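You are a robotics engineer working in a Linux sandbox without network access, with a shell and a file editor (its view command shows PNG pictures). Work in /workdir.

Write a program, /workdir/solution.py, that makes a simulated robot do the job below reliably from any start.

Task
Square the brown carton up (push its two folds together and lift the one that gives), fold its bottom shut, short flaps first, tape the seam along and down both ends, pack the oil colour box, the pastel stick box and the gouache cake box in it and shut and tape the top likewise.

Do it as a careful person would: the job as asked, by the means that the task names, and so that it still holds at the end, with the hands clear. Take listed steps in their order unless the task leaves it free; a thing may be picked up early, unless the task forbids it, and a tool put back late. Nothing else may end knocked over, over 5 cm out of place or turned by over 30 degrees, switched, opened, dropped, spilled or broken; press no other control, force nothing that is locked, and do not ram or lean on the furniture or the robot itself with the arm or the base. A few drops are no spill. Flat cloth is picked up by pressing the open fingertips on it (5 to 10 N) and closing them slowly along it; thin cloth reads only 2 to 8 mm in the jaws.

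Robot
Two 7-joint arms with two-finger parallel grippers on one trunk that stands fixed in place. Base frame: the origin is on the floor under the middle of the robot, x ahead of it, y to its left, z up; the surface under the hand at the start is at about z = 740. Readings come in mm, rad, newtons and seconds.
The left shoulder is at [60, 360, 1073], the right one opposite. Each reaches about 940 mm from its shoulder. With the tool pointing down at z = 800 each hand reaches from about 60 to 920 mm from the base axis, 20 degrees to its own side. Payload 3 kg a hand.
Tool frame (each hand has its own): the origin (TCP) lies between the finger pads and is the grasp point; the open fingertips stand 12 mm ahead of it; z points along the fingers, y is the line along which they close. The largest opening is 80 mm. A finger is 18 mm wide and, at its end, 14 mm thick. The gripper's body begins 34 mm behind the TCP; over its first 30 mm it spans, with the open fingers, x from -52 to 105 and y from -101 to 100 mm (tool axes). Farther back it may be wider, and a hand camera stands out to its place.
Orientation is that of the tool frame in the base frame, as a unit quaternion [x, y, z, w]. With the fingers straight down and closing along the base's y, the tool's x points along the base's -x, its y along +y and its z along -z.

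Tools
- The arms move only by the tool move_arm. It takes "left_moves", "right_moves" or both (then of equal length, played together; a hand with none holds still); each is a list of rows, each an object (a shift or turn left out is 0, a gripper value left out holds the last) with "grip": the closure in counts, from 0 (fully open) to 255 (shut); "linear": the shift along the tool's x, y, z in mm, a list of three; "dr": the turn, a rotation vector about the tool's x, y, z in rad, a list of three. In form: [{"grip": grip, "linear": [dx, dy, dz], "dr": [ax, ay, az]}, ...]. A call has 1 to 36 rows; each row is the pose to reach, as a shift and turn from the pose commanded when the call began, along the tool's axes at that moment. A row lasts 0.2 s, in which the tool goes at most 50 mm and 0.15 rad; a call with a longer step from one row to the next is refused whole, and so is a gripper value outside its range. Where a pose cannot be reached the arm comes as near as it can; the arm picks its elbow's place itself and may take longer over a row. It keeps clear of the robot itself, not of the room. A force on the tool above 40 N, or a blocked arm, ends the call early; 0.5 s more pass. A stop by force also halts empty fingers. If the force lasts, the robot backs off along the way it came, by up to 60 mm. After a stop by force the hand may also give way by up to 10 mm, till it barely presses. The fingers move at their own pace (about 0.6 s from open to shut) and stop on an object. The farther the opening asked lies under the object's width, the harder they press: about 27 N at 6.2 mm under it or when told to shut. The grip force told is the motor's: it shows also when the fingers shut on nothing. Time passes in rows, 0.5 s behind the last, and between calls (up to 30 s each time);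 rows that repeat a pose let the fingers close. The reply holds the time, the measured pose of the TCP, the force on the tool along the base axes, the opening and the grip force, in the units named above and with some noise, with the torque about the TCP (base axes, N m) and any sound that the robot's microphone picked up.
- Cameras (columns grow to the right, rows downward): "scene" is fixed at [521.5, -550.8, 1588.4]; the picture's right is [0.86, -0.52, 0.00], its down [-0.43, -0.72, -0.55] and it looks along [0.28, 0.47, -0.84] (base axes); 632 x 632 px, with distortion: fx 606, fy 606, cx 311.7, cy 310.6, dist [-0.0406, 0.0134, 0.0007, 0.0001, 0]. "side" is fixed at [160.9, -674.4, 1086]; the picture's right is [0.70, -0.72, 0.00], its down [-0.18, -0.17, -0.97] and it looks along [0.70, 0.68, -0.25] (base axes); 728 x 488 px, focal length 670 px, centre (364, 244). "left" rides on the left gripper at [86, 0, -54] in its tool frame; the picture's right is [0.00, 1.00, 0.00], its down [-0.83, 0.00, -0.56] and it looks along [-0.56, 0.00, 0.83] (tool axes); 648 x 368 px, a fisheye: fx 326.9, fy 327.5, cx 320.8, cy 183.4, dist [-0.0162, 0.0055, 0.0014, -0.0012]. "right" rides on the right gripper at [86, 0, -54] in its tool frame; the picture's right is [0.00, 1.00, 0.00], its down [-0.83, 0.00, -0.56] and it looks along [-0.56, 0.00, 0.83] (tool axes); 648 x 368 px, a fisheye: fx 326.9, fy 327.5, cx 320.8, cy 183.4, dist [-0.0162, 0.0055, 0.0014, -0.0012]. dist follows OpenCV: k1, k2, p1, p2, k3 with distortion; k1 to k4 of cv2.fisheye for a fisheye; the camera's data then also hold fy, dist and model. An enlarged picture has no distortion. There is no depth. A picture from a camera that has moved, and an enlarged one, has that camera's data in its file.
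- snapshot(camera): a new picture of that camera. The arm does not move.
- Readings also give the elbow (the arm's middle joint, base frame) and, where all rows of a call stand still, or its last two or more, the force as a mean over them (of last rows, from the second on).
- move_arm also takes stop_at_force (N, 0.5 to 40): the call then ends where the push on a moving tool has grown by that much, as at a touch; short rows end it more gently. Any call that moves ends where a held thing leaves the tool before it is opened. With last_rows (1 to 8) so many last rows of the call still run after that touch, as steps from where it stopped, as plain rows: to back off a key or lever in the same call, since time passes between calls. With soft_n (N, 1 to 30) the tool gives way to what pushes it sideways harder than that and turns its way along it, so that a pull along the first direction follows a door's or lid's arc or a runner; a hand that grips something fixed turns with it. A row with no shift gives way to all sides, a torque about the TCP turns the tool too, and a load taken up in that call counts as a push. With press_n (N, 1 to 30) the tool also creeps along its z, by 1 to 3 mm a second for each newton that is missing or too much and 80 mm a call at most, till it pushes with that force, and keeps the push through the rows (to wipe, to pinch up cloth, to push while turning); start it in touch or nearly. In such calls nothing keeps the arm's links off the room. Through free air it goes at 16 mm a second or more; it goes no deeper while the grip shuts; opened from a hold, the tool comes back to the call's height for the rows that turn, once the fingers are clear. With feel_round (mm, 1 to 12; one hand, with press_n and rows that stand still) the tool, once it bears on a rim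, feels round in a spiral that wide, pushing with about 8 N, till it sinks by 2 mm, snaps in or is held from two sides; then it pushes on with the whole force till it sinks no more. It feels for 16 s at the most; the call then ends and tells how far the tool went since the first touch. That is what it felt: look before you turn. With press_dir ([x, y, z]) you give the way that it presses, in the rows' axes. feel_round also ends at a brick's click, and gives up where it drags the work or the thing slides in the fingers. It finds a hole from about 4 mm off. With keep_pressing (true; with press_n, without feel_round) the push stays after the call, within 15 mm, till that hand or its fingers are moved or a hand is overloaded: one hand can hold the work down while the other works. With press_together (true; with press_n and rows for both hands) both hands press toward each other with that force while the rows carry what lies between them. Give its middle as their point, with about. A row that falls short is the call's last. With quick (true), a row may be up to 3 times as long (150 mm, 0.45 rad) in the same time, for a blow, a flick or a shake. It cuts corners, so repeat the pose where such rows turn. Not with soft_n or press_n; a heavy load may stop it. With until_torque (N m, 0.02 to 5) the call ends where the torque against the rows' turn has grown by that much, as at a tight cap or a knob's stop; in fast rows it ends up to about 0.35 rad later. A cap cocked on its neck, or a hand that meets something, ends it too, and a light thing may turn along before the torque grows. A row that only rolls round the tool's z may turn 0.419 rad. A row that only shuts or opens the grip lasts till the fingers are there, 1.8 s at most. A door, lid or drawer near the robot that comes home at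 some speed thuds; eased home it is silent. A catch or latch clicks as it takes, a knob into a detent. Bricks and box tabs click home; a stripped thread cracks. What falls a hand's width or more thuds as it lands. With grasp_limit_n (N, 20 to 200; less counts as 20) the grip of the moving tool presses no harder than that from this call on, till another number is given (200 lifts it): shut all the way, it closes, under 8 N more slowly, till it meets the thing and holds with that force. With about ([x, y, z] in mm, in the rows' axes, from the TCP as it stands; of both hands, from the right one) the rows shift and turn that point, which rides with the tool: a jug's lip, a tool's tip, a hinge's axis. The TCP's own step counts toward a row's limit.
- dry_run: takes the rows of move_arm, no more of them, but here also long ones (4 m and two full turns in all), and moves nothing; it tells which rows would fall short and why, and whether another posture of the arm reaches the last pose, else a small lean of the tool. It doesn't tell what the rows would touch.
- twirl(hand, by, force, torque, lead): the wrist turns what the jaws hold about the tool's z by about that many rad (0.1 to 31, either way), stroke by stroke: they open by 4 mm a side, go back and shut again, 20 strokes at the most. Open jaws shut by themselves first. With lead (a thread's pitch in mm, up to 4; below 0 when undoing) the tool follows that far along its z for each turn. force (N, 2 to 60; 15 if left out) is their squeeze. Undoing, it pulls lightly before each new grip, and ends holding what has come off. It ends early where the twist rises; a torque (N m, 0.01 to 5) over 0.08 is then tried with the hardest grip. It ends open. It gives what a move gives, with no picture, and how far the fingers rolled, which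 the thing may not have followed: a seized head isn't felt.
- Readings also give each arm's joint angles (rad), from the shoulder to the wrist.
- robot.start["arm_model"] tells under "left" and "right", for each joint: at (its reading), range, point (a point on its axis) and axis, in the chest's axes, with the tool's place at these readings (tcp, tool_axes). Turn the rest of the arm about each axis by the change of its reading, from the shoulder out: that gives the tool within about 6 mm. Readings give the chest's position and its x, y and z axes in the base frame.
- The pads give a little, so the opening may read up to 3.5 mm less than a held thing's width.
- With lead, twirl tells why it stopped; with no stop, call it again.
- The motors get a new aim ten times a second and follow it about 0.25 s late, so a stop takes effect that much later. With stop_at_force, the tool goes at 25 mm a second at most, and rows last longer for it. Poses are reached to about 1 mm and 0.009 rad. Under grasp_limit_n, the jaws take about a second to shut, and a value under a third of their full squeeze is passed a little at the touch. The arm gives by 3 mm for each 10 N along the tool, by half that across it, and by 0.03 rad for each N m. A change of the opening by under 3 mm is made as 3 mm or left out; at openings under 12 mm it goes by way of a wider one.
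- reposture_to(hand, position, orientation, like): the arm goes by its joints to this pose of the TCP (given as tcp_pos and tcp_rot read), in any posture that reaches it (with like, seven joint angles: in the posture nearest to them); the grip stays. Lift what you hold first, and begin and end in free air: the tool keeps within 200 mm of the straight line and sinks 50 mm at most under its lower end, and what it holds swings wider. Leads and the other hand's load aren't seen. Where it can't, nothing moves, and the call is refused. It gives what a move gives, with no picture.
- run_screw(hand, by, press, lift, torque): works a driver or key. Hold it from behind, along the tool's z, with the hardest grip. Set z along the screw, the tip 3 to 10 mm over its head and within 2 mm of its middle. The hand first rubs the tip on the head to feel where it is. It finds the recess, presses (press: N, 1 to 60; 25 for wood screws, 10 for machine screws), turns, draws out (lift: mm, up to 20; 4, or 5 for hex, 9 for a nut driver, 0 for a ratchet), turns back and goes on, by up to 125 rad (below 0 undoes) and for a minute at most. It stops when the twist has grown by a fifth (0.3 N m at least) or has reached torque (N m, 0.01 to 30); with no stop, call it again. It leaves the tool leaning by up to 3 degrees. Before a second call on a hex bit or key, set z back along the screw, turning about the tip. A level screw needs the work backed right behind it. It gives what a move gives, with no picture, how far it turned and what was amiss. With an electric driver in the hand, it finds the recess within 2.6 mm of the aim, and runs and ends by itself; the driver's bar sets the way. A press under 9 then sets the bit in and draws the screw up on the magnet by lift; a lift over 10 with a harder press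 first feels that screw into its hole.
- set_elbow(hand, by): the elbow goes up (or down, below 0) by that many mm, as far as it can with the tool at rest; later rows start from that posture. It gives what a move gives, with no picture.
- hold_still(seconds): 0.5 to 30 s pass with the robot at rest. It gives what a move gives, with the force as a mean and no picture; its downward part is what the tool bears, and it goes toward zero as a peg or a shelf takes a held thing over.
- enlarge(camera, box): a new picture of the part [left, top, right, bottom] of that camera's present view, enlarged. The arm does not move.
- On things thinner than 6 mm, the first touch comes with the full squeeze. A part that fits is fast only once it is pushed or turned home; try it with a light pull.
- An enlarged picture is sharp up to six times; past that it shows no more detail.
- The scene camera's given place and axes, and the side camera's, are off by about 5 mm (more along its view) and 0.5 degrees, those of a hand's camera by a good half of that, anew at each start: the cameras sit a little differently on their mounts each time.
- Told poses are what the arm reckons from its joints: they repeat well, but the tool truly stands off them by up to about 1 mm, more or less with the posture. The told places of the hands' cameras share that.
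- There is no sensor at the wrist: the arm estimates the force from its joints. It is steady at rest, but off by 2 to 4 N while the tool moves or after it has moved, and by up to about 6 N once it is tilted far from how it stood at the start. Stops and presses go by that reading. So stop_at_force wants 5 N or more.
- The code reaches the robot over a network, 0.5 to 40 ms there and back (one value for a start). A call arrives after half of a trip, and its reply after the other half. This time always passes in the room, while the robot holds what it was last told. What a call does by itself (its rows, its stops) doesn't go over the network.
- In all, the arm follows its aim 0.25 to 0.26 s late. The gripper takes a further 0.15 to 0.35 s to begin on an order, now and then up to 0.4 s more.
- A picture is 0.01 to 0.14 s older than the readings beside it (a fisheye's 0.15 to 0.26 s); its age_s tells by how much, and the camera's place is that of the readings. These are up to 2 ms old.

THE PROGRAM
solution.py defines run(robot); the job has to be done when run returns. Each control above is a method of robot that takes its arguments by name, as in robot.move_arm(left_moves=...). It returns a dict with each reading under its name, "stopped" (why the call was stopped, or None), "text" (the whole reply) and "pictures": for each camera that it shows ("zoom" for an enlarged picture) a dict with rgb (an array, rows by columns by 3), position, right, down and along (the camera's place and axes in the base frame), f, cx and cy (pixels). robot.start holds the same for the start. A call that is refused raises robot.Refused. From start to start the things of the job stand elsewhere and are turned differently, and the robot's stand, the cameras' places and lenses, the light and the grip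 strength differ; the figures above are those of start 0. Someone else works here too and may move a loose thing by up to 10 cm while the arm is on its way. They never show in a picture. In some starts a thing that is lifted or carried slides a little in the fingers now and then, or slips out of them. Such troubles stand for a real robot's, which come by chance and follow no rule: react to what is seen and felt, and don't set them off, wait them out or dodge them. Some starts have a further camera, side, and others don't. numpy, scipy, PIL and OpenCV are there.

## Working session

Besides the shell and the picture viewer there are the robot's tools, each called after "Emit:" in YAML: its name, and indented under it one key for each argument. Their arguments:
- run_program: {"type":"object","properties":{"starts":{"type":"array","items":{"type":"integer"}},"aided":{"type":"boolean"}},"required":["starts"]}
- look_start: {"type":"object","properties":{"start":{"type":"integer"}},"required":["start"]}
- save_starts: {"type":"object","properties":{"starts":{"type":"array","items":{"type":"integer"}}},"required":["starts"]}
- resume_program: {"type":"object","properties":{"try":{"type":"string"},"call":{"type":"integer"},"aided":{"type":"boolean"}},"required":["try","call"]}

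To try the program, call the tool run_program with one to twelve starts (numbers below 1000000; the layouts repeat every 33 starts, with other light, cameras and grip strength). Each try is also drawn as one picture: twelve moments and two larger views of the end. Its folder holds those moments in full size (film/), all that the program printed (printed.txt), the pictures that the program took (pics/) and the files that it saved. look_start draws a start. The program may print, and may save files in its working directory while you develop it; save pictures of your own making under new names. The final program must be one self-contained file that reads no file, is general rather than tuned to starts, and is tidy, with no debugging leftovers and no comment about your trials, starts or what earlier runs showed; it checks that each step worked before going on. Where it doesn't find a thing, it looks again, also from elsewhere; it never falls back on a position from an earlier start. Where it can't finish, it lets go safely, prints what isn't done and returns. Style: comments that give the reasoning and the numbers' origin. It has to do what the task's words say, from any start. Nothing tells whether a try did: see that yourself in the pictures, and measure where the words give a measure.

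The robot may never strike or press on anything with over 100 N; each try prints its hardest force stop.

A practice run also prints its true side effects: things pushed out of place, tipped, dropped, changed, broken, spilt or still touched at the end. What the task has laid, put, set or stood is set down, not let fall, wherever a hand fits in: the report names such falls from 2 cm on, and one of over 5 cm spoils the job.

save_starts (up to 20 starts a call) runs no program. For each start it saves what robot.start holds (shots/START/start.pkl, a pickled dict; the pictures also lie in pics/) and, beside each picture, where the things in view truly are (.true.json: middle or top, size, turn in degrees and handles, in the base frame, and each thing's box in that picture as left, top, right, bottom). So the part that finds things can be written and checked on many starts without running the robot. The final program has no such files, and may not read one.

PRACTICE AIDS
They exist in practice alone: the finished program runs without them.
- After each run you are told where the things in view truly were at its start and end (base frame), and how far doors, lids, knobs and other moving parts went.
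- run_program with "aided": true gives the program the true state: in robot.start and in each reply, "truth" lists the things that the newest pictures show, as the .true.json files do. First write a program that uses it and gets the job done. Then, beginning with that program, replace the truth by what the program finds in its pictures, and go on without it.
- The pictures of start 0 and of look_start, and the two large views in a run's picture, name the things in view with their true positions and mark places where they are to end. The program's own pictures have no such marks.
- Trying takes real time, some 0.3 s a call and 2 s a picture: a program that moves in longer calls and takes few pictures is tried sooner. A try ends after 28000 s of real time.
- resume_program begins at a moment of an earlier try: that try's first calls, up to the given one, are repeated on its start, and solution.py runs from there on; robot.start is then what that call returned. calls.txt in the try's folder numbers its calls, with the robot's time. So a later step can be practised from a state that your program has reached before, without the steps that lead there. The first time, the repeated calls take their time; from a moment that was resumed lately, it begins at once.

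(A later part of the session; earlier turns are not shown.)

```bash
cd /workdir && cat src/b_sight.py
```

```text
# ---------------------------------------------------------------- pictures

# Colours are (log R/G, log G/B), which light and shade leave as they are; the values are measured in white light.
BENCH_COLOUR = vec(0.13, 0.21)
HUES = {'blue': vec(-0.75, -0.6), 'red': vec(1.1, 0.22), 'green': vec(-0.7, 0.4), 'orange': vec(0.54, 1.27),
        'rim': vec(0.7, 0.65)}
BOX_HUES = dict(zip(BOXES, ('blue', 'red', 'green')))


@dataclass
class Camera:
    """What has been learnt about a hand's camera."""
    mount: np.ndarray = field(default_factory=lambda: np.zeros(6))    # its true shift and turn, in its own axes
    cast: np.ndarray = field(default_factory=lambda: np.zeros(2))     # its colour cast


class View:
    """One picture of a hand's camera."""

    def __init__(self, picture, opening, camera):
        self.picture, self.camera = picture, camera
        self.position = np.array(picture['position'], float)
        self.axes = np.column_stack([picture[axis] for axis in ('right', 'down', 'along')])
        log = np.log(cv2.GaussianBlur(picture['rgb'].astype(np.float32), (0, 0), 0.8) + 4)
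        self.light, self.colour = log.mean(axis=2), -np.diff(log, axis=2)
        layers = np.dstack([self.light, self.colour])
        self.slopes = [cv2.Sobel(layers, -1, dx, 1 - dx, scale=1 / 8) for dx in (1, 0)]
        # The fingers stand in the picture's lowest quarter, 1.4 pixels to either side for each mm of the opening.
        v, u = np.indices(self.light.shape)
        u, v = u - picture['cx'], v - picture['cy']
        self.clear = (((v < 78) | (np.abs(u) < 1.4 * opening - 8)) & (np.hypot(u, v) < 330)).astype(np.float32)
        self.clear[:2] = self.clear[-2:] = self.clear[:, :2] = self.clear[:, -2:] = 0

    def project(self, points, mount=None):
        mount, lens = self.camera.mount if mount is None else mount, self.picture
        p = ((points - self.position) @ self.axes - mount[:3]) @ Rotation.from_rotvec(np.radians(mount[3:])).as_matrix()
        radius = np.hypot(p[..., 0], p[..., 1]) + 1e-9
        angle = np.arctan2(radius, p[..., 2])
        scale = angle * np.polyval([*lens['dist'][3::-1], 1], angle ** 2) / radius
        return p[..., :2] * scale[..., None] * (lens['f'], lens['fy']) + (lens['cx'], lens['cy'])

    @staticmethod
    def sample(image, pixels):
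        return cv2.remap(image, pixels.astype(np.float32), None, cv2.INTER_LINEAR)

    def likeness(self, kind):
        """From 0 to 1, how much each pixel looks like card, like a white label, or like one of the hues."""
        colour = self.colour - self.camera.cast
        red, yellow = colour[..., 0], colour[..., 1]
        if kind == 'card':            # the two add up to 0.34 on the bench, to 0.67 on card and to more in its shade
            score = np.minimum((red + yellow - 0.42) / 0.14, np.minimum(red - 0.1, yellow - 0.6 * red) / 0.08)
        elif kind == 'white':
            score = np.minimum(0.26 - np.abs(red) - np.abs(yellow), self.light - np.median(self.light) - 0.1) / 0.1
        else:
            hue = unit(HUES[kind])
            least = max(BENCH_COLOUR @ hue, 0) * 1.5      # the bench and the card are warm themselves
            score = (colour @ hue - 1.5 * np.abs(colour @ (-hue[1], hue[0])) - least) / 0.25
        return np.clip(score, 0, 1).astype(np.float32)


class Plan:
    """A map of a level plane, to which all views add what they see of it."""
    CELL = 3.0

    def __init__(self, views, centre, reach):
        x, y = np.meshgrid(*(c + np.arange(-r, r, self.CELL) for c, r in zip(centre, reach)), indexing='ij')
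        self.points = np.dstack([x, y, np.full_like(x, centre[2])])
        self.views = [(view, view.project(self.points)) for view in views]

    def layer(self, kind):
        seen = sum(view.sample(view.clear, pixels) for view, pixels in self.views)
        return sum(view.sample(view.likeness(kind) * view.clear, pixels) for view, pixels in self.views) / np.maximum(seen, 1)

    def match(self, pattern, size, period):
        """Slides and turns a pattern over the map: its best Place and score.

        pattern(x, y) lists (kind, weight, region); the score adds up each kind's mean over its region by the weights.
        """
        cells = np.arange(-int(size / self.CELL), int(size / self.CELL) + 1) * self.CELL
        x, y = np.meshgrid(cells, cells, indexing='ij')
        layers = {kind: self.layer(kind) for kind, _, _ in pattern(x, y)}
        best = (None, -np.inf)
        for yaw in np.arange(-period / 2, period / 2, 5.0):
            cos, sin = cos_sin(yaw)
            kernels = dict.fromkeys(layers, 0)
            for kind, weight, region in pattern(cos * x + sin * y, cos * y - sin * x):
                kernels[kind] += weight * region / region.sum()
            score = sum(cv2.filter2D(layers[kind], -1, kernels[kind], borderType=cv2.BORDER_CONSTANT) for kind in layers)
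            cell = np.unravel_index(np.argmax(score), score.shape)
            if score[cell] > best[1]:
                best = (Place(self.points[cell], yaw), score[cell])
        return best


def within(x, y, length, width):
    return (np.abs(x) < length / 2) & (np.abs(y) < width / 2)


# ---------------------------------------------------------------- shapes, and fitting them to pictures

@dataclass
class Shape:
    edges: np.ndarray                                                       # pairs of points
    faces: np.ndarray = field(default_factory=lambda: np.zeros((0, 4, 3)))  # parallelograms that hide what is behind

    def __add__(self, other):
        return Shape(np.concatenate([self.edges, other.edges]), np.concatenate([self.faces, other.faces]))

    def moved(self, origin, rotation):
        return Shape(origin + self.edges @ rotation.T, origin + self.faces @ rotation.T)

    def points(self, count):
        """That many points along each edge."""
        k = (np.arange(count)[:, None] + 0.5) / count
        return self.edges[:, None, 0] * (1 - k) + self.edges[:, None, 1] * k

    def hides(self, points, eye):
        corner, u, v = self.faces[:, 0], self.faces[:, 1] - self.faces[:, 0], self.faces[:, 3] - self.faces[:, 0]
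        to_face = np.linalg.inv(np.stack([u, v, np.cross(u, v) / np.linalg.norm(np.cross(u, v), axis=1)[:, None]], 2))
        start = np.einsum('fij,fj->fi', to_face, eye - corner)
        rays = np.einsum('fij,...j->...fi', to_face, points - eye)
        crosses = start[:, 2] * (start + rays)[..., 2] < -0.5 * np.abs(start[:, 2])      # and ends 0.5 mm behind it
        hit = start[:, :2] - rays[..., :2] * (start[:, 2] / np.where(crosses, rays[..., 2], 1))[..., None]
        return (crosses & (np.abs(hit - 0.5) < 0.5).all(axis=-1)).any(axis=-1)


def sides(polygons):
    polygons = np.asarray(polygons, float)
    return np.stack([polygons, np.roll(polygons, -1, axis=-2)], axis=-2).reshape(-1, 2, 3)


def rectangle(length, width):
    return vec((1, 1, 0), (-1, 1, 0), (-1, -1, 0), (1, -1, 0)) * vec(length, width, 0) / 2


def carton_shape(skew, upper, lower):
    """Both faces of the walls and flaps, in the axes of Standing; the flaps' angles are in its order."""
    along, across = vec(LENGTH / 2, 0, 0), rot('z', skew) @ vec(0, WIDTH / 2, 0)
    faces = []
    for middle, half, drop, top, bottom in zip((-along, along, -across, across), (across, across, along, along),
                                               (SHORT_DROP, SHORT_DROP, 0, 0), upper, lower):
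        out = unit(vec(half[1], -half[0], 0))
        out *= np.sign(out @ middle)
        middle, slotted = middle + out * CARD / 2, half - 3 * unit(half)
        panels = [(middle - drop * UP, (2 * drop - WALL) * UP, half)]
        for hinge, way, (cos, sin) in ((-drop, UP, cos_sin(top)), (drop - WALL, -UP, cos_sin(bottom))):
            panels.append((middle + hinge * UP, FLAP * (cos * way - sin * out), slotted))
        for hinge, reach, side in panels:
            corners = vec(hinge - side, hinge + side, hinge + side + reach, hinge - side + reach)
            normal = unit(np.cross(side, reach)) * CARD / 2
            faces += [corners + normal, corners - normal]
    return Shape(sides(faces), np.array(faces))


def standing_shape(values, rim):
    """The carton on end, from x, y, yaw, skew and the four upper flaps' angles."""
    lower = np.full(4, 90 if rim == RIM_UPRIGHT else 0)
    return carton_shape(values[3], values[4:8], lower).moved(vec(*values[:2], rim), rot('z', values[2]))


def sleeve_shape(values):
    """The carton on a long wall, from that wall's x, y and yaw and the angle to which it is open, 2 when flat."""
    cos, sin = cos_sin(values[3])
    shape = carton_shape(90 - values[3], np.zeros(4), np.zeros(4))
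    shape = shape.moved(vec(WALL / 2, -WIDTH / 2 * cos, CARD + WIDTH / 2 * sin), np.roll(np.eye(3), 1, axis=0))
    return shape.moved(vec(*values[:2], TABLE), rot('z', values[2]))


def block(length, width, height):
    """A cuboid whose top lies about the origin."""
    top = rectangle(length, width)
    walls = np.concatenate([sides(top), sides(top)[:, ::-1] - height * UP], axis=1)
    return Shape(np.concatenate([walls[:, :2], walls[:, 1:3], walls[:, 2:]]), np.concatenate([[top], walls]))


def box_shape(values, name, floor=TABLE):
    """A box and the label on it, which leaves a border of about 7."""
    length, width, height = BOXES[name]
    shape = block(length, width, height) + Shape(sides(rectangle(0.89 * length, 0.78 * width)))
    return shape.moved(vec(*values[:2], floor + height), rot('z', values[2]))


def gun_shape(values):
    """The outer and inner rim of the roll, and the handle."""
    circle = np.column_stack([*cos_sin(np.arange(0, 360, 30)), np.zeros(12)]) * 1.023      # its chords' mean radius is 1
    shape = Shape(sides([GUN_ROLL + 54 * circle, GUN_ROLL + 38.5 * circle]))
    shape += block(126, 21, 36).moved(vec(-90, GUN_GRIP[1], 18), np.eye(3))
    return shape.moved(vec(*values[:2], GUN_LEVEL), rot('z', values[2]))


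PIECES = 5       # each edge is looked for in so many pieces


def edge_profiles(view, shape, reach):
    """For each piece of an edge that is in sight: which it is, its normal and its length in the picture, and how
    plain an edge (0 to 1) the picture has there at each whole offset along that normal, out to `reach` pixels."""
    pixels = view.project(shape.points(PIECES * 4)).reshape(-1, 4, 2)
    run = pixels[:, 3] - pixels[:, 0]
    length = np.linalg.norm(run, axis=1) + 1e-9
    seen = (view.sample(view.clear, pixels).min(axis=1) > 0.99) & (length > 1)
    seen[seen] = ~shape.hides(shape.points(PIECES).reshape(-1, 3)[seen], view.position)
    pieces = np.flatnonzero(seen)
    if not len(pieces):
        return pieces, np.zeros((0, 2)), np.zeros(0), np.zeros((0, 2 * reach + 1))
    normals = run[seen, ::-1] * (-1, 1) / length[seen, None]
    probes = pixels[seen][:, None] + np.arange(-reach, reach + 1)[:, None, None] * normals[:, None, None]
    along_u, along_v = (view.sample(slope, probes.reshape(len(pieces), -1, 2)).reshape(len(pieces), -1, 4, 3).mean(axis=2)
                        for slope in view.slopes)
    slope = np.linalg.norm(along_u * normals[:, :1, None] + along_v * normals[:, 1:, None], axis=2)
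    return pieces, normals, length[seen], slope ** 2 / (slope ** 2 + 0.04 ** 2)     # grain makes about 0.01 a pixel


def support(views, shape, reach=1):
    """How well, from 0 to 1, the pictures bear out the shape's edges."""
    profiles = [edge_profiles(view, shape, reach)[2:] for view in views]
    return sum(length @ plain.max(axis=1) for length, plain in profiles) / (sum(length.sum() for length, _ in profiles) + 50)


def fit(views, make_shape, start, slack, reaches=(10, 7, 5, 3, 3, 2), cameras=()):
    """Moves a shape's edges onto the pictures' (Gauss-Newton, with a narrowing search for each piece's edge).

    slack is how far each value may be off at the start. The mounts of the given cameras are fitted along with them.
    """
    count = len(start)
    start = np.concatenate([start, *(camera.mount for camera in cameras)])
    slack = np.concatenate([slack, *([2.5, 2.5, 4, 0.3, 0.3, 0.3] for _ in cameras)])
    values, nudges = start.copy(), 0.05 * np.eye(len(start))
    mounts = {id(camera): slice(count + 6 * i, count + 6 * i + 6) for i, camera in enumerate(cameras)}
    for reach in reaches:
        shape = make_shape(values[:count])
        middles = [make_shape((values + nudge)[:count]).points(PIECES).reshape(-1, 3) if nudge[:count].any()
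                   else shape.points(PIECES).reshape(-1, 3) for nudge in (0 * values, *nudges)]
        rows = []
        for view in views:
            pieces, normals, length, plain = edge_profiles(view, shape, reach + 1)
            before, middle, after = plain[:, :-2], plain[:, 1:-1], plain[:, 2:]
            offsets = np.arange(-reach, reach + 1)
            peaks = middle * (middle > before) * (middle >= after) * np.exp(-(offsets / reach) ** 2)
            best = np.arange(len(pieces)), peaks.argmax(axis=1)
            offset = offsets[best[1]] + (after - before)[best] / (2 * (2 * middle - before - after)[best].clip(1e-6))
            mount = mounts.get(id(view.camera))
            pixels = [view.project(points[pieces], None if mount is None else (values + nudge)[mount])
                      for points, nudge in zip(middles, (0 * values, *nudges))]
            slopes = np.einsum('vpi,pi->pv', np.array(pixels[1:]) - pixels[0], normals) / 0.05
            rows.append((slopes, offset.clip(-reach, reach), peaks[best] * np.minimum(length / 20, 1)))
        slopes, offset, weight = (np.concatenate(part) for part in zip(*rows))
        step = 0 * values
        for width in (reach, reach / 2, reach / 3, reach / 3):
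            weighted = slopes.T * weight / (1 + ((offset - slopes @ step) / width) ** 2) ** 2
            step = np.linalg.solve(weighted @ slopes + np.diag(slack ** -2.0),
                                   weighted @ offset + (start - values) / slack ** 2)
        values = values + step
        for camera in cameras:
            camera.mount = values[mounts[id(camera)]]
    return values[:count]


def match_outline(views, make_shape, start, steps):
    """Moves a shape until it covers most of what looks like card, and least else. It works from far off."""
    maps = [cv2.resize((view.likeness('card') - 0.5) * view.clear, None, fx=0.5, fy=0.5, interpolation=cv2.INTER_AREA)
            for view in views]

    def misfit(values):
        borders = Shape(sides(make_shape(values).faces[::2])).points(4).reshape(-1, 16, 3)
        total = 0.0
        for view, card in zip(views, maps):
            covered = np.zeros(card.shape, np.uint8)
            for border in view.project(borders):
                cv2.fillPoly(covered, [np.int32(border * 8)], 1, shift=4)
            total -= card[covered > 0].sum()
        return total

    simplex = np.vstack([start, start + np.diag(steps)])
    return minimize(misfit, start, method='Nelder-Mead',
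                    options={'initial_simplex': simplex, 'xatol': 1.0, 'fatol': 20.0, 'maxfev': 200}).x


def as_values(place):
    return vec(*place.origin[:2], place.yaw)


def as_place(values, height):
    return Place(vec(*values[:2], height), values[2])


# ---------------------------------------------------------------- finding the things

def learn_cast(views):
    """The commonest colour on the bench's plane is the bench's."""
    plan = Plan(views, vec(720, -50, TABLE), (170, 600))
    colours = np.concatenate([view.sample(view.colour, pixels)[view.sample(view.clear, pixels) > 0.99]
                              for view, pixels in plan.views])
    colour = np.percentile(colours, 30, axis=0)
    for _ in range(5):
        colour = np.median(colours[np.abs(colours - colour).max(axis=1) < 0.06], axis=0)
    return colour - BENCH_COLOUR


def find_rims(views):
    """The x of the bench's front edge and the y of its left end, from its orange edge band."""
    plan = Plan(views, vec(650, 100, TABLE), (300, 600))
    rim, x, y = plan.layer('rim'), plan.points[:, 0, 0], plan.points[0, :, 1]
    front = x[np.argmax(rim[:, y < 200].mean(axis=1))]
    left = y[np.argmax(rim[x > front + 20].mean(axis=0) * (y > 150))]
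    return front, left


def find_box(views, name, centre, reach, floor=TABLE):
    """A white label in a border of the box's colour."""
    (length, width, height), hue = BOXES[name], BOX_HUES[name]

    def pattern(x, y):
        label = within(x, y, length - 14, width - 14)
        return [(hue, 1, within(x, y, length, width) & ~label), (hue, -0.7, label), ('white', 0.5, label)]

    place, score = Plan(views, vec(*centre[:2], floor + height), reach).match(pattern, 70, 180)
    if score < 0.4:
        return None
    values = fit(views, lambda v: box_shape(v, name, floor), as_values(place), vec(4, 4, 4), (5, 4, 3, 2))
    return as_place(values, floor + height)


def find_gun(views, centre, reach):
    """An orange roll on a red hub, with a red handle beside it."""
    def pattern(x, y):
        radius = np.hypot(x, y)
        return [('orange', 0.4, (radius > 40) & (radius < 54)), ('red', 0.3, radius < 37),
                ('red', 0.3, within(x + GUN_ROLL[0] + 90, y + GUN_ROLL[1] - GUN_GRIP[1], 120, 22))]

    roll, score = Plan(views, vec(*centre[:2], GUN_LEVEL + 20), reach).match(pattern, 190, 360)
    if score < 0.65:
        return None
    start = as_values(Place(roll.at(*-GUN_ROLL), roll.yaw))
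    return as_place(fit(views, gun_shape, start, vec(6, 6, 5), (8, 6, 4, 3, 2)), GUN_LEVEL)


def find_flat(views):
    """The flat carton, as the values of sleeve_shape. The slots between its flaps tell which way round it lies."""
    def pattern(x, y):
        inside = within(x, y, *FLAT_SIZE)
        return [('card', 1, inside), ('card', -0.5, within(x, y, FLAT_SIZE[0] + 40, FLAT_SIZE[1] + 40) & ~inside)]

    place, score = Plan(views, vec(720, -120, TABLE + 9), (380, 540)).match(pattern, 250, 180)
    if score < 0.55:
        return None
    ways = [Place(place.origin, place.yaw + turn) for turn in (0, 180)]
    fits = [fit(views, sleeve_shape, vec(*way.at(0, WIDTH / 2)[:2], wrap(way.yaw), 2), vec(8, 8, 4, 0.05)) for way in ways]
    return min(fits, key=lambda values: slot_brightness(views, values))


def slot_brightness(views, values):
    wall = as_place(values, TABLE + 11)
    slots = np.array([[wall.at(x, LENGTH / 2 - WIDTH + y) for y in np.arange(-6, 6.5)] for x in (-110, -90, -70, 70, 90, 110)])
    total = 0.0
    for view in views:
        pixels = view.project(slots)
        light = view.sample(view.light, pixels)[view.sample(view.clear, pixels).min(axis=1) > 0.99]
        total += (light.min(axis=1) - light.max(axis=1)).sum()
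    return total


def find_sleeve(views, guess):
    """The opened carton on its long wall, as the values of sleeve_shape."""
    starts = [guess] + [match_outline(views, sleeve_shape, vec(*guess[:3], angle), vec(20, 20, 8, 10)) for angle in (5, 35, 70)]
    fits = [fit(views, sleeve_shape, start, vec(10, 10, 5, 6)) for start in starts]
    return max(fits, key=lambda values: support(views, sleeve_shape(values)))


def find_shut(views, guess):
    """The carton on end with its upper flaps down, and its support; none if the dark inside shows between them."""
    def shape(values):
        return standing_shape(np.r_[values, 0, 90, 90, 90, 90], guess.origin[2])

    starts = as_values(guess), match_outline(views, shape, as_values(guess), vec(20, 20, 8))
    values = max((fit(views, shape, start, vec(10, 10, 5)) for start in starts), key=lambda v: support(views, shape(v)))
    carton = Standing(vec(*values[:2], guess.origin[2]), values[2], 0.0, np.full(4, 90.0))
    spots = np.array([[carton.at(x, y, CARD / 2) for x in (0, 10, 20)] for y in (-55, -45, -35, 35, 45, 55)])
    even = all(np.ptp(np.median(view.sample(view.light, view.project(spots)), axis=1)) < 0.4 for view in views)
    return carton, even * support(views, shape(values))


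def find_standing(views, guess):
    """The carton on end, and its support."""
    rim, flaps = guess.origin[2], np.array(guess.flaps, float)
    if flaps.min() == 90:
        carton, score = find_shut(views, guess)
        if score:
            return carton, score
        flaps = vec(60, 60, 45, 45)       # as they spring back

    def shape(values):
        return standing_shape(values, rim)

    def settle(start):
        values = fit(views, shape, np.r_[start, flaps], vec(10, 10, 5, 5, 2, 2, 2, 2), (10, 7, 5))
        for index in (6, 7, 4, 5):        # a flap may stand anywhere, so it is swung through its whole range
            tries = [np.where(np.arange(8) == index, angle, values) for angle in np.arange(-44, 90, 4.0)]
            values = max(tries, key=lambda v: support(views, shape(v), 2) - 3e-4 * abs(v[index] - flaps[index - 4]))
        values = fit(views, shape, values, vec(5, 5, 3, 3, 4, 4, 4, 4), (6, 4, 3, 2))
        return values, support(views, shape(values))

    start = np.r_[as_values(guess), guess.skew]
    rough = match_outline(views, lambda v: shape(np.r_[v, flaps]), start, vec(20, 20, 8, 8))
    values, score = max(map(settle, (start, rough)), key=lambda result: result[1])
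    return Standing(vec(*values[:2], rim), values[2], values[3], values[4:]), score


def shows_tape(view, carton, stations):
    """For each (x, z) on the shut carton's middle line, whether it is redder than the card beside it.

    Tape adds 0.07 to log R/G where it glares and 0.25 where it does not.
    """
    across = rot('z', carton.skew)[:, 1]
    points = np.array([[carton.at(*(vec(x, 0, z) + y * across)) for y in (-12, -7, 7, 12, -52, -42, 42, 52)]
                       for x, z in stations])
    pixels = view.project(points)
    red = view.sample(view.colour, pixels)[..., 0]
    return (red[:, :4].mean(axis=1) - np.median(red[:, 4:], axis=1) > 0.045) & (view.sample(view.clear, pixels).min(axis=1) > 0.99)


def calibrate(views, flat, gun, boxes):
    """Fits the cameras' mounts so that all views agree on the things, whose sizes are known."""
    def scene(values):
        shape = sleeve_shape(np.r_[values[:3], 2]) + gun_shape(values[3:6])
        for name, box in zip(boxes, values[6:].reshape(-1, 3)):
            shape += box_shape(box, name)
        return shape

    start = np.concatenate([flat[:3], *map(as_values, (gun, *boxes.values()))])
    cameras = list({id(view.camera): view.camera for view in views}.values())
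    fit(views, scene, start, np.full(len(start), 5.0), (6, 5, 4, 3, 3, 2, 2), cameras)
```

```bash
cd /workdir && dev/m && timeout 500 python3 dev/mock.py 063_start18 | tail -15
```

```text
The carton is packed, shut and taped.
mock ended t 605 calls 324
```

Emit:
run_program:
  starts: [100,104,113]
  aided: true

```text
start 100: the program ran to its end; ended at 1249 s after 695 calls; force stops 0; side effects: none; picture: runs/069_start100/film.png
truly, at the start (base frame, mm): brown carton middle [646.0, -214.0, 742.0], turned -109.0 degrees; oil colour box middle [681.0, 11.0, 755.0], turned 5.0 degrees; brown carton inside top [606.0, -200.0, 818.0], turned -109.0 degrees; pastel stick box middle [616.0, 128.0, 753.0], turned 62.0 degrees; gouache cake box middle [829.0, 65.0, 751.0], turned -12.0 degrees; brown carton back bottom flap middle [515.0, -327.0, 751.0], turned to 0.0 degrees (shut 90.0, open 0.0); brown carton right bottom flap middle [507.0, -362.0, 744.0], turned to -0.0 degrees (shut 90.0, open 0.0); brown carton back wall middle [596.0, -356.0, 751.0], turned to 178.0 degrees (shut 90.0, open 0.0); brown carton right wall middle [585.0, -389.0, 744.0], turned to 2.0 degrees (shut 90.0, open 0.0); brown carton front bottom flap middle [564.0, -186.0, 742.0], turned to 0.0 degrees (shut 90.0, open 0.0); brown carton left bottom flap middle [579.0, -154.0, 748.0], turned to 0.0 degrees (shut 90.0, open 0.0); brown carton back top flap middle [678.0, -384.0, 751.0], turned to 0.0 degrees (shut 90.0, open 0.0); brown carton left wall middle [657.0, -181.0, 748.0], turned to 2.0 degrees (shut 90.0, open 0.0); brown carton right top flap middle [663.0, -416.0, 744.0], turned to -0.0 degrees (shut 90.0, open 0.0); brown carton front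 top flap middle [727.0, -242.0, 742.0], turned to 0.0 degrees (shut 90.0, open 0.0); brown carton left top flap middle [735.0, -208.0, 748.0], turned to 0.0 degrees (shut 90.0, open 0.0)
truly, at the end (base frame, mm): brown carton middle [633.0, 2.0, 790.0], turned -6.0 degrees; oil colour box middle [625.0, -76.0, 758.0], turned 84.0 degrees; brown carton inside top [625.0, -74.0, 748.0], turned -6.0 degrees; pastel stick box middle [625.0, -77.0, 786.0], turned 84.0 degrees; gouache cake box middle [624.0, -76.0, 810.0], turned -96.0 degrees; brown carton back top flap middle [623.0, -113.0, 838.0], turned to 90.3 degrees (shut 90.0, open 0.0); brown carton back wall middle [619.0, -151.0, 790.0], turned to 90.7 degrees (shut 90.0, open 0.0); brown carton left top flap middle [553.0, -66.0, 834.0], turned to 90.0 degrees (shut 90.0, open 0.0); red tape gun middle [668.0, -584.0, 769.0], turned -3.0 degrees; brown carton left wall middle [515.0, -63.0, 790.0], turned to 89.3 degrees (shut 90.0, open 0.0); brown carton right top flap middle [699.0, -82.0, 834.0], turned to 90.0 degrees (shut 90.0, open 0.0)
truly, parts that move: brown carton back bottom flap turns from 90 (shut) to 0 (open) degrees: 0 at the start, -1.9 to 90.4 on the way, 90 at the end; brown carton right bottom flap turns from 90 (shut) to 0 (open) degrees: -0 at the start, -0 to 122.1 on the way, 89.7 at the end; brown carton back wall turns from 90 (shut) to 0 (open) degrees: 178 at the start, 46.4 to 178 on the way, 90.7 at the end; brown carton right wall turns from 90 (shut) to 0 (open) degrees: 2 at the start, 2 to 133.6 on the way, 89.3 at the end; brown carton front bottom flap turns from 90 (shut) to 0 (open) degrees: 0 at the start, -6.8 to 90.3 on the way, 90 at the end; brown carton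 left bottom flap turns from 90 (shut) to 0 (open) degrees: 0 at the start, 0 to 116.5 on the way, 89.7 at the end; brown carton back top flap turns from 90 (shut) to 0 (open) degrees: 0 at the start, -51.9 to 90.3 on the way, 90.3 at the end; brown carton left wall turns from 90 (shut) to 0 (open) degrees: 2 at the start, 2 to 133.6 on the way, 89.3 at the end
The tape does not show all along the seam and down both ends.
The tape does not show all along the seam and down both ends.
The carton is packed, shut and taped.

start 104: the program ran to its end; ended at 841 s after 491 calls; force stops 0; side effects: none; picture: runs/069_start104/film.png
truly, at the start (base frame, mm): brown carton middle [650.0, -128.0, 742.0], turned -78.0 degrees; oil colour box middle [539.0, 123.0, 755.0], turned 127.0 degrees; brown carton inside top [608.0, -136.0, 818.0], turned -78.0 degrees; pastel stick box middle [676.0, 222.0, 753.0], turned -74.0 degrees; gouache cake box middle [747.0, 88.0, 751.0], turned -171.0 degrees; brown carton front bottom flap middle [565.0, -145.0, 742.0], turned to 0.0 degrees (shut 90.0, open 0.0); brown carton back bottom flap middle [595.0, -292.0, 751.0], turned to 0.0 degrees (shut 90.0, open 0.0); brown carton left bottom flap middle [562.0, -110.0, 748.0], turned to 0.0 degrees (shut 90.0, open 0.0); brown carton right bottom flap middle [606.0, -326.0, 744.0], turned to -0.0 degrees (shut 90.0, open 0.0); brown carton back wall middle [680.0, -275.0, 751.0], turned to 178.0 degrees (shut 90.0, open 0.0); brown carton left wall middle [643.0, -93.0, 748.0], turned to 2.0 degrees (shut 90.0, open 0.0); brown carton right wall middle [687.0, -309.0, 744.0], turned to 2.0 degrees (shut 90.0, open 0.0); brown carton left top flap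 middle [723.0, -77.0, 748.0], turned to 0.0 degrees (shut 90.0, open 0.0); brown carton front top flap middle [734.0, -111.0, 742.0], turned to 0.0 degrees (shut 90.0, open 0.0); brown carton back top flap middle [764.0, -257.0, 751.0], turned to 0.0 degrees (shut 90.0, open 0.0); red tape gun middle [654.0, -466.0, 769.0], turned 10.0 degrees
truly, at the end (base frame, mm): brown carton middle [630.0, 2.0, 790.0], turned -6.0 degrees; oil colour box middle [623.0, -76.0, 758.0], turned -96.0 degrees; brown carton inside top [622.0, -74.0, 748.0], turned -6.0 degrees; pastel stick box middle [621.0, -76.0, 786.0], turned 84.0 degrees; gouache cake box middle [622.0, -76.0, 810.0], turned -96.0 degrees; red tape gun middle [659.0, -472.0, 769.0], turned 7.0 degrees; brown carton back top flap middle [620.0, -113.0, 838.0], turned to 90.3 degrees (shut 90.0, open 0.0); brown carton back wall middle [616.0, -151.0, 790.0], turned to 90.8 degrees (shut 90.0, open 0.0); brown carton left top flap middle [550.0, -66.0, 834.0], turned to 90.0 degrees (shut 90.0, open 0.0); brown carton left wall middle [512.0, -63.0, 790.0], turned to 89.2 degrees (shut 90.0, open 0.0); brown carton right top flap middle [697.0, -82.0, 834.0], turned to 90.0 degrees (shut 90.0, open 0.0)
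truly, parts that move: brown carton front bottom flap turns from 90 (shut) to 0 (open) degrees: 0 at the start, -6.6 to 90.3 on the way, 90 at the end; brown carton back bottom flap turns from 90 (shut) to 0 (open) degrees: 0 at the start, -1.9 to 90.3 on the way, 90 at the end; brown carton left bottom flap turns from 90 (shut) to 0 (open) degrees: 0 at the start, 0 to 117.5 on the way, 89.7 at the end; brown carton right bottom flap turns from 90 (shut) to 0 (open) degrees: -0 at the start, -0 to 119.7 on the way, 89.7 at the end; brown carton back wall turns from 90 (shut) to 0 (open) degrees: 178 at the start, 47 to 178 on the way, 90.8 at the end; brown carton left wall turns from 90 (shut) to 0 (open) degrees: 2 at the start, 2 to 133 on the way, 89.2 at the end; brown carton right wall turns from 90 (shut) to 0 (open) degrees: 2 at the start, 2 to 133 on the way, 89.2 at the end; brown carton left top flap turns from 90 (shut) to 0 (open) degrees: 0 at the start, 0 to 114.3 on the way, 90 at the end
The carton is packed, shut and taped.

start 113: the program ran to its end; ended at 606 s after 363 calls; force stops 0; side effects: none; picture: runs/069_start113/film.png
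truly, at the start (base frame, mm): brown carton middle [712.0, -216.0, 742.0], turned -86.0 degrees; oil colour box middle [726.0, 108.0, 755.0], turned -153.0 degrees; brown carton inside top [670.0, -219.0, 818.0], turned -86.0 degrees; pastel stick box middle [736.0, -27.0, 753.0], turned -96.0 degrees; gouache cake box middle [878.0, -162.0, 751.0], turned 97.0 degrees; brown carton back bottom flap middle [637.0, -372.0, 751.0], turned to 0.0 degrees (shut 90.0, open 0.0); brown carton right bottom flap middle [644.0, -407.0, 744.0], turned to -0.0 degrees (shut 90.0, open 0.0); brown carton back wall middle [723.0, -366.0, 751.0], turned to 178.0 degrees (shut 90.0, open 0.0); brown carton front bottom flap middle [626.0, -222.0, 742.0], turned to 0.0 degrees (shut 90.0, open 0.0); brown carton left bottom flap middle [628.0, -187.0, 748.0], turned to 0.0 degrees (shut 90.0, open 0.0); brown carton right wall middle [726.0, -401.0, 744.0], turned to 2.0 degrees (shut 90.0, open 0.0); brown carton left wall middle [710.0, -181.0, 748.0], turned to 2.0 degrees (shut 90.0, open 0.0); brown carton back top flap middle [809.0, -359.0, 751.0], turned to 0.0 degrees (shut 90.0, open 0.0); brown carton right top flap middle [808.0, -395.0, 744.0], turned to -0.0 degrees (shut 90.0, open 0.0); brown carton front top flap middle [799.0, -210.0, 742.0], turned to 0.0 degrees (shut 90.0, open 0.0); brown carton left top flap middle [792.0, -175.0, 748.0], turned to 0.0 degrees (shut 90.0, open 0.0)
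truly, at the end (base frame, mm): brown carton middle [670.0, 1.0, 864.0], turned 175.0 degrees; oil colour box middle [757.0, 255.0, 755.0], turned -180.0 degrees; brown carton inside top [663.0, -76.0, 906.0], turned 175.0 degrees; pastel stick box middle [633.0, 255.0, 753.0], turned -180.0 degrees; gouache cake box middle [635.0, 354.0, 751.0], turned 180.0 degrees; brown carton back bottom flap middle [652.0, -121.0, 935.0], turned to 52.7 degrees (shut 90.0, open 0.0); brown carton back wall middle [649.0, -152.0, 864.0], turned to 92.6 degrees (shut 90.0, open 0.0); brown carton right bottom flap middle [586.0, -70.0, 909.0], turned to 88.8 degrees (shut 90.0, open 0.0); brown carton right wall middle [548.0, -65.0, 864.0], turned to 87.4 degrees (shut 90.0, open 0.0); brown carton front bottom flap middle [667.0, -30.0, 935.0], turned to 52.7 degrees (shut 90.0, open 0.0); brown carton back top flap middle [649.0, -151.0, 778.0], turned to 1.1 degrees (shut 90.0, open 0.0); brown carton left bottom flap middle [733.0, -81.0, 909.0], turned to 88.8 degrees (shut 90.0, open 0.0); brown carton right top flap middle [548.0, -65.0, 782.0], turned to 0.0 degrees (shut 90.0, open 0.0)
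truly, parts that move: brown carton back bottom flap turns from 90 (shut) to 0 (open) degrees: 0 at the start, -2 to 90.3 on the way, 52.7 at the end; brown carton right bottom flap turns from 90 (shut) to 0 (open) degrees: -0 at the start, -0 to 119 on the way, 88.8 at the end; brown carton back wall turns from 90 (shut) to 0 (open) degrees: 178 at the start, 46.3 to 178 on the way, 92.6 at the end; brown carton front bottom flap turns from 90 (shut) to 0 (open) degrees: 0 at the start, -2.5 to 90.3 on the way, 52.7 at the end; brown carton left bottom flap turns from 90 (shut) to 0 (open) degrees: 0 at the start, 0 to 117 on the way, 88.8 at the end; brown carton right wall turns from 90 (shut) to 0 (open) degrees: 2 at the start, 2 to 133.7 on the way, 87.4 at the end; brown carton left wall turns from 90 (shut) to 0 (open) degrees: 2 at the start, 2 to 133.7 on the way, 87.4 at the end; brown carton back top flap turns from 90 (shut) to 0 (open) degrees: 0 at the start, 0 to 2 on the way, 1.1 at the end
While shutting and taping its bottom: something slipped from the right hand
While shutting and taping its bottom: a pose was out of reach
While shutting and taping its bottom: a pose was out of reach
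While shutting and taping its bottom: a pose was out of reach
While shutting and taping its bottom: a pose was out of reach
While shutting and taping its bottom: a pose was out of reach
Not done: shutting and taping its bottom, turning it over, packing the boxes, shutting and taping its top.
```

```bash
cd /workdir; dev/lg 069:100 '==|rip|snap|taped' 80 200; ls runs/069_start100 runs/069_start100/film
```

```text
 # == centre at t=255.6
 # == fold_long_flaps at t=293.6
 # == hold_seam at t=305.4
331.7 tape:1405 R[744.2 -95.8 1124.8]F[3.4 1.1 7.6]o22.0g22m67 C[636 -5 864] y175.0 t90 phi87 b 90 90 90 90 t 0 nan 2 1 heard: rip
336.3 tape:1407 R[615.8 -82.5 1125.1]F[4.5 2. 5.]o22.0g22m54 C[636 -5 864] y175.0 t90 phi87 b 90 90 90 90 t 0 nan 2 1 heard: rip, rip, rip
346.2 tape:1416 R[373.5 -58. 1057.2]F[3. 1.4 -0.8]o22.4g22m11 C[636 -4 864] y175.0 t90 phi87 b 90 90 90 90 t 0 0 nan 1 heard: rip, rip [-24 -27 47 165 121 90 -16]
358.3 tape:1425 R[399.9 -60.4 1025.4]F[1.3 3.4 -9.3]o22.7g22m16 C[636 -5 864] y175.0 t90 phi87 b 90 90 90 90 t nan 0 2 0 heard: snap
 # == tape at t=376.9
390.0 taped:806 R[486.9 -69. 1021.6]F[0.4 -0.8 -2.1]o80.1g0m48 C[636 -5 864] y175.0 t90 phi87 b 90 90 90 90 t 0 0 2 0
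396.4 taped:806 R[750.7 -93. 1021.2]F[1.2 0.1 -1.2]o80.1g0m56 C[636 -5 864] y175.0 t90 phi87 b 90 90 90 90 t 0 0 2 0
 # 22 taped[2] False ERR 
 # == hold_seam at t=406.7
433.4 tape:1403 R[735.7 -96. 1126.8]F[2.4 0.8 -9.6]o22.0g22m63 C[635 -6 864] y175.0 t90 phi87 b 90 90 90 90 t 0 nan 2 -0 heard: rip
434.3 tape:1405 R[736.7 -94.7 1124.5]F[3. 1.7 5.1]o22.0g22m62 C[635 -6 864] y175.0 t90 phi87 b 90 90 90 90 t 0 nan 2 -0 heard: rip
438.9 tape:1407 R[608.6 -82.8 1124.6]F[7.1 1.7 5.9]o22.0g22m53 C[635 -6 864] y175.0 t90 phi87 b 90 90 90 90 t 0 nan 2 -0 heard: rip, rip, rip
448.6 tape:1416 R[369.4 -60.5 1047.1]F[2. 1.7 -2.5]o23.8g22m9 C[635 -6 864] y175.0 t90 phi87 b 90 90 90 90 t 0 0 nan -0 heard: rip, rip, rip [-38 -35 61 166 127 100 -13]
466.9 tape:1428 R[355. -59.5 997.7]F[3.5 0.6 -7.2]o24.0g22m9 C[646 -7 864] y176.0 t90 phi87 b 90 90 90 90 t nan 0 2 -1 heard: snap [-45 -26 70 167 126 99 -16]
 # == tape at t=484.2
497.5 taped:806 R[497.2 -72.2 1020.4]F[0.9 -0.2 0.1]o80.1g0m49 C[645 -7 864] y176.0 t90 phi87 b 90 90 90 90 t 0 0 2 -0
504.1 taped:806 R[760.9 -94.4 1020.7]F[-1.2 3.1 -1.4]o80.1g0m49 C[645 -7 864] y176.0 t90 phi87 b 90 90 90 90 t 0 0 2 -0
 # 26 taped[2] False ERR 
 # == hold_seam at t=514.8
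542.2 tape:1405 R[758.5 -95.3 1122.7]F[4.3 0.2 4.]o22.0g22m47 C[645 -7 864] y176.0 t90 phi87 b 90 90 90 90 t 0 nan 2 -1 heard: rip
546.1 tape:1407 R[630. -83.5 1122.4]F[6.9 1.3 9.]o22.0g22m56 C[645 -7 864] y176.0 t90 phi87 b 90 90 90 90 t 0 nan 2 -1 heard: rip, rip, rip
555.6 tape:1416 R[389. -65.5 1052.]F[2.6 -0.5 -2.1]o22.9g22m18 C[645 -6 864] y176.0 t90 phi87 b 90 90 90 90 t 0 0 nan 0 heard: rip, rip, rip
580.1 tape:1431 R[537.6 -274.8 972.8]F[2.7 0.2 -9.6]o23.1g22m39 C[647 -6 864] y176.0 t90 phi87 b 90 90 90 90 t 0 nan 1 0 heard: snap
 # == tape at t=590.9
603.8 taped:806 R[500.9 -71.3 1018.7]F[0.6 1. 0.4]o80.1g0m52 C[647 -6 864] y176.0 t90 phi87 b 90 90 90 90 t 0 0 1 0
610.2 taped:806 R[764.5 -92.2 1019.3]F[-1.3 0. -0.5]o80.1g0m27 C[647 -6 864] y176.0 t90 phi87 b 90 90 90 90 t 0 0 1 0
611.0 taped:806 R[764.6 -92.3 1019.3]F[-0.9 -0.3 -0.4]o80.1g0m27 C[647 -6 864] y176.0 t90 phi87 b 90 90 90 90 t 0 0 1 0
615.1 taped:806 R[499.8 -378.5 1098.6]F[1.9 -1.4 1.]o80.1g0m42 C[647 -6 864] y176.0 t90 phi87 b 90 90 90 90 t 0 nan 1 nan
617.7 taped:806 R[500. -379.9 1100.2]F[1. 0.5 -2.1]o80.1g0m41 C[647 -6 864] y176.0 t90 phi87 b 90 90 90 90 t 0 nan 1 nan
622.1 taped:806 R[763.6 -91.7 1021.5]F[0.1 -0.8 -1.2]o80.1g0m58 C[647 -6 864] y176.0 t90 phi87 b 90 90 90 90 t 0 0 1 0
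 # 30 taped[2] False ERR 
 # == shut_and_tape at t=629.9
 # == turn_over at t=659.7
 # == spread_long_flaps at t=671.9
 # == put_in at t=707.5
 # == put_in at t=748.2
 # == put_in at t=784.4
 # == centre at t=800.0
 # == pack at t=800.0
 # == crease_short_flap at t=832.6
 # == crease_short_flap at t=863.3
 # == centre at t=875.9
 # == fold_long_flaps at t=914.3
 # == hold_seam at t=925.5
951.6 tape:1405 R[742.4 -87.6 1049.3]F[3.2 -0.6 1.7]o22.0g22m62 C[630 3 790] y-6.0 t90 phinan b 90 90 90 90 t 90 90 90 90 heard: rip
955.5 tape:1407 R[613.8 -74.6 1049.4]F[5.3 0. 4.5]o22.0g22m54 C[630 3 790] y-6.0 t90 phinan b 90 90 90 90 t 90 90 90 90 heard: rip, rip, rip
965.0 tape:1416 R[372.9 -51.5 981.1]F[4.3 1.1 0.2]o22.7g22m14 C[630 3 790] y-6.0 t90 phi89 b 90 90 90 90 t 90 90 90 90 heard: rip, rip [-17 -3 39 161 116 81 -36]
977.8 tape:1425 R[399.3 -54.4 948.8]F[0.7 1.4 -8.2]o22.7g22m21 C[630 3 790] y-6.0 t90 phi89 b 90 90 90 90 t 90 90 90 90 heard: snap
 # == tape at t=995.5
1008.5 taped:806 R[482.6 -58.6 947.3]F[0. -2.5 0.2]o80.1g0m44 C[630 3 790] y-6.0 t90 phi89 b 90 90 90 90 t 90 90 90 90
1014.9 taped:806 R[745.7 -85. 947.2]F[0.5 0.1 0.2]o80.1g0m55 C[630 3 790] y-6.0 t90 phi89 b 90 90 90 90 t 90 90 90 90
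 # 52 taped[2] False ERR 
 # == hold_seam at t=1025.5
1051.2 tape:1405 R[745.2 -90. 1049.4]F[3.7 0. -1.7]o22.0g22m56 C[630 3 790] y-6.0 t90 phinan b 90 90 90 90 t 90 90 90 90 heard: rip
1055.1 tape:1407 R[617.3 -77.2 1049.4]F[4.3 1.8 1.4]o22.0g22m55 C[630 3 790] y-6.0 t90 phinan b 90 90 90 90 t 90 90 90 90 heard: rip, rip, rip
1064.7 tape:1416 R[376. -51.7 983.3]F[3.4 0.3 0.2]o22.4g22m14 C[630 3 790] y-6.0 t90 phi89 b 90 90 90 90 t 90 90 90 90 heard: rip, rip, rip [-51 -10 74 161 120 88 -32]
1088.6 tape:1431 R[514.1 -264.2 975.4]F[1.9 0.6 -8.9]o23.1g22m36 C[632 3 790] y-6.0 t90 phi89 b nan 90 90 90 t 90 90 90 90 heard: snap
 # == tape at t=1099.7
1115.3 taped:806 R[484.6 -60.2 948.9]F[0.9 -2.2 0.3]o80.1g0m44 C[632 3 790] y-6.0 t90 phi89 b 90 90 90 90 t 90 90 90 90
1121.7 taped:806 R[748.2 -88. 949.2]F[0.7 0.6 -1.8]o80.1g0m41 C[632 3 790] y-6.0 t90 phi89 b 90 90 90 90 t 90 90 90 90
 # 56 taped[2] False ERR 
 # == hold_seam at t=1132.4
1158.0 tape:1405 R[749.1 -89.5 1048.7]F[2.2 1.2 0.4]o22.0g22m29 C[632 3 790] y-6.0 t90 phinan b 90 90 90 90 t 90 90 90 90 heard: rip
1162.0 tape:1407 R[620. -76.2 1049.]F[5.6 0.4 2.4]o22.0g22m29 C[632 3 790] y-6.0 t90 phinan b 90 90 90 90 t 90 90 90 90 heard: rip, rip, rip
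1171.8 tape:1416 R[379.6 -50.5 980.1]F[3.4 1.4 -3.9]o22.7g22m2 C[632 3 790] y-6.0 t90 phi89 b 90 90 90 90 t 90 90 90 90 heard: rip, rip [-74 99 79 166 25 -10 -4]
1179.1 tape:1421 R[371.3 -50.3 972.8]F[0.9 0.6 -8.7]o23.1g22m3 C[632 3 790] y-6.0 t90 phi89 b 90 90 90 90 t 90 90 90 90 heard: rip [-74 98 74 167 10 -11 7]
1184.8 tape:1422 R[382.5 -46.6 920.6]F[7.1 4.5 -11.4]o24.6g22m7 C[632 3 790] y-6.0 t90 phi89 b 90 90 90 90 t 90 90 90 90 heard: rip [-68 93 79 152 87 0 -62]
1197.0 tape:1431 R[523.2 -265.2 973.5]F[3.4 0. -8.6]o23.1g21m34 C[633 2 790] y-6.0 t90 phi89 b nan 90 90 90 t 90 90 90 90 heard: snap
 # == tape at t=1208.2
1222.8 taped:806 R[488.2 -60.1 947.5]F[-0.4 0.2 -0.4]o80.1g0m47 C[633 2 790] y-6.0 t90 phi89 b 90 90 90 90 t 90 90 90 90
1229.2 taped:806 R[751.6 -88.7 947.3]F[0.4 0.1 -0.5]o80.1g0m27 C[633 2 790] y-6.0 t90 phi89 b 90 90 90 90 t 90 90 90 90
1230.2 taped:806 R[751.5 -88.5 999.1]F[0.6 -0.5 0.7]o80.1g0m29 C[633 2 790] y-6.0 t90 phi89 b 90 90 90 90 t 90 90 90 90
1234.3 taped:806 R[501.3 -379.6 1100.3]F[0.3 -0.4 0.3]o80.1g0m43 C[633 2 790] y-6.0 t90 phinan b nan nan nan nan t 90 90 90 nan
1236.9 taped:806 R[500.2 -379.5 1100.]F[1.4 -0.5 -0.5]o80.1g0m40 C[633 2 790] y-6.0 t90 phinan b nan nan nan nan t 90 90 90 nan
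1241.2 taped:806 R[748.8 -87.9 946.7]F[2.5 -1.5 0.6]o80.1g0m58 C[633 2 790] y-6.0 t90 phi89 b 90 90 90 90 t 90 90 90 90
 # 60 taped[2] False ERR 
 # == shut_and_tape at t=1249.2
runs/069_start100:
calls.txt
film
film.png
log.txt
obs
pics
printed.txt
solution.py

runs/069_start100/film:
00_0s.png
01_39s.png
02_88s.png
03_128s.png
04_186s.png
05_299s.png
06_411s.png
07_630s.png
08_738s.png
09_867s.png
10_1071s.png
11_1249s.png
```

View /workdir/runs/069_start100/film.png

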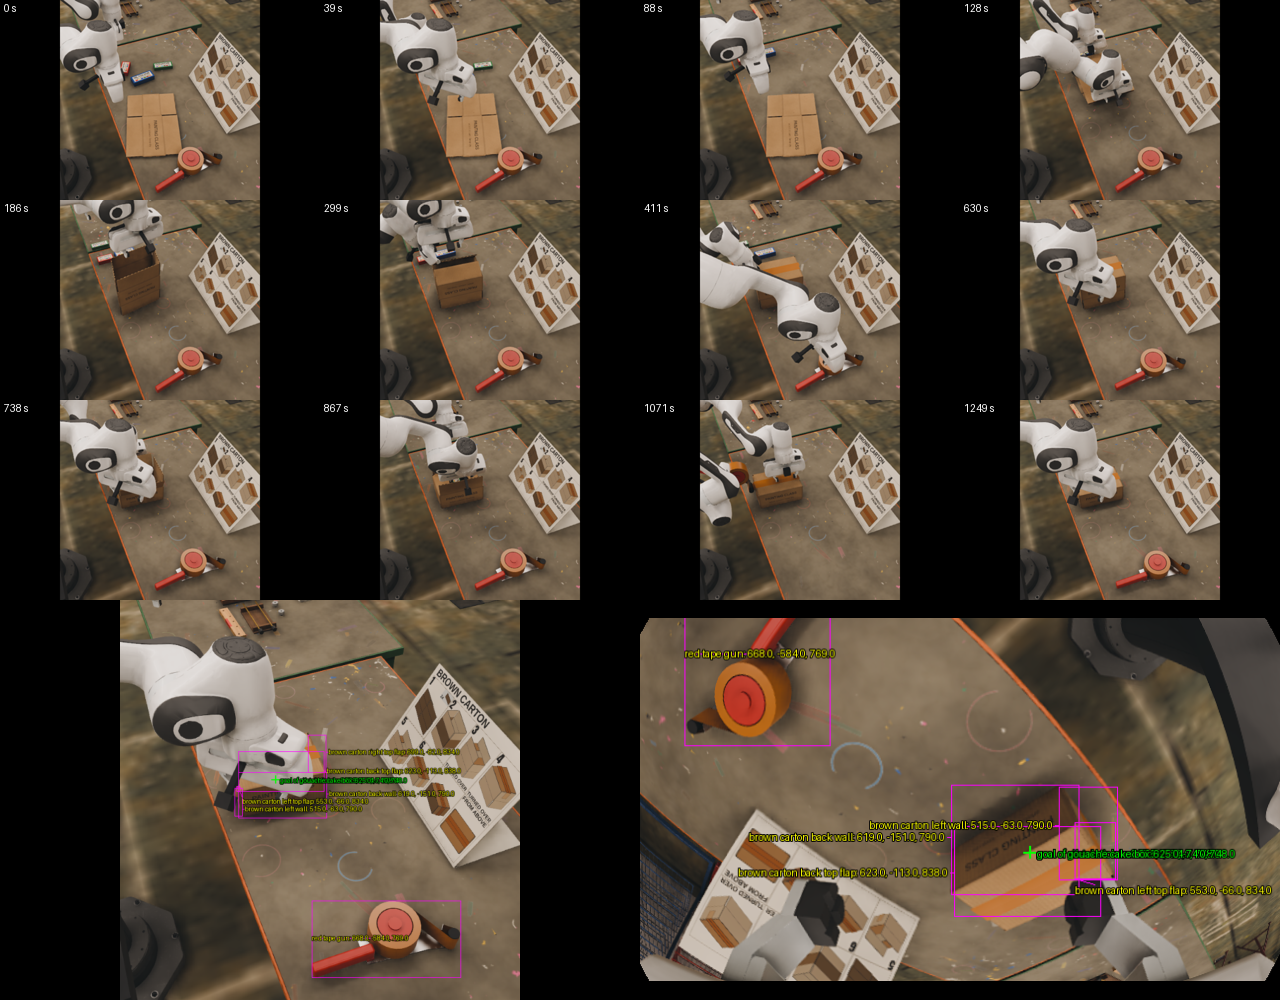

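```bash
cd /workdir && cat dev/ob.py; python3 dev/ob.py 2 648 069_start100:22 069_start100:26 069_start100:52 069_start100:60
```

```text
import pickle,sys,glob,numpy as np
from PIL import Image, ImageDraw
# ob.py cols width run:idx[:hand] ...
cols,w=int(sys.argv[1]),int(sys.argv[2]); ims=[]
for a in sys.argv[3:]:
    p=a.split(':'); f=glob.glob(f'/workdir/runs/{p[0]}*/obs/{int(p[1]):03d}_*')[0]; o=pickle.load(open(f,'rb'))
    for q in o['pics']:
        if len(p)>2 and q['hand'][0]!=p[2]: continue
        i=Image.fromarray(q['rgb']); i=i.resize((w,i.height*w//i.width),Image.LANCZOS); ImageDraw.Draw(i).text((3,3),a+' '+q['hand'],fill=(255,255,0)); ims.append(i)
h=ims[0].height; W=Image.new('RGB',(cols*w,h*((len(ims)+cols-1)//cols)))
for k,i in enumerate(ims): W.paste(i,(k%cols*w,k//cols*h))
W.save('/workdir/tmp/a.png')
```

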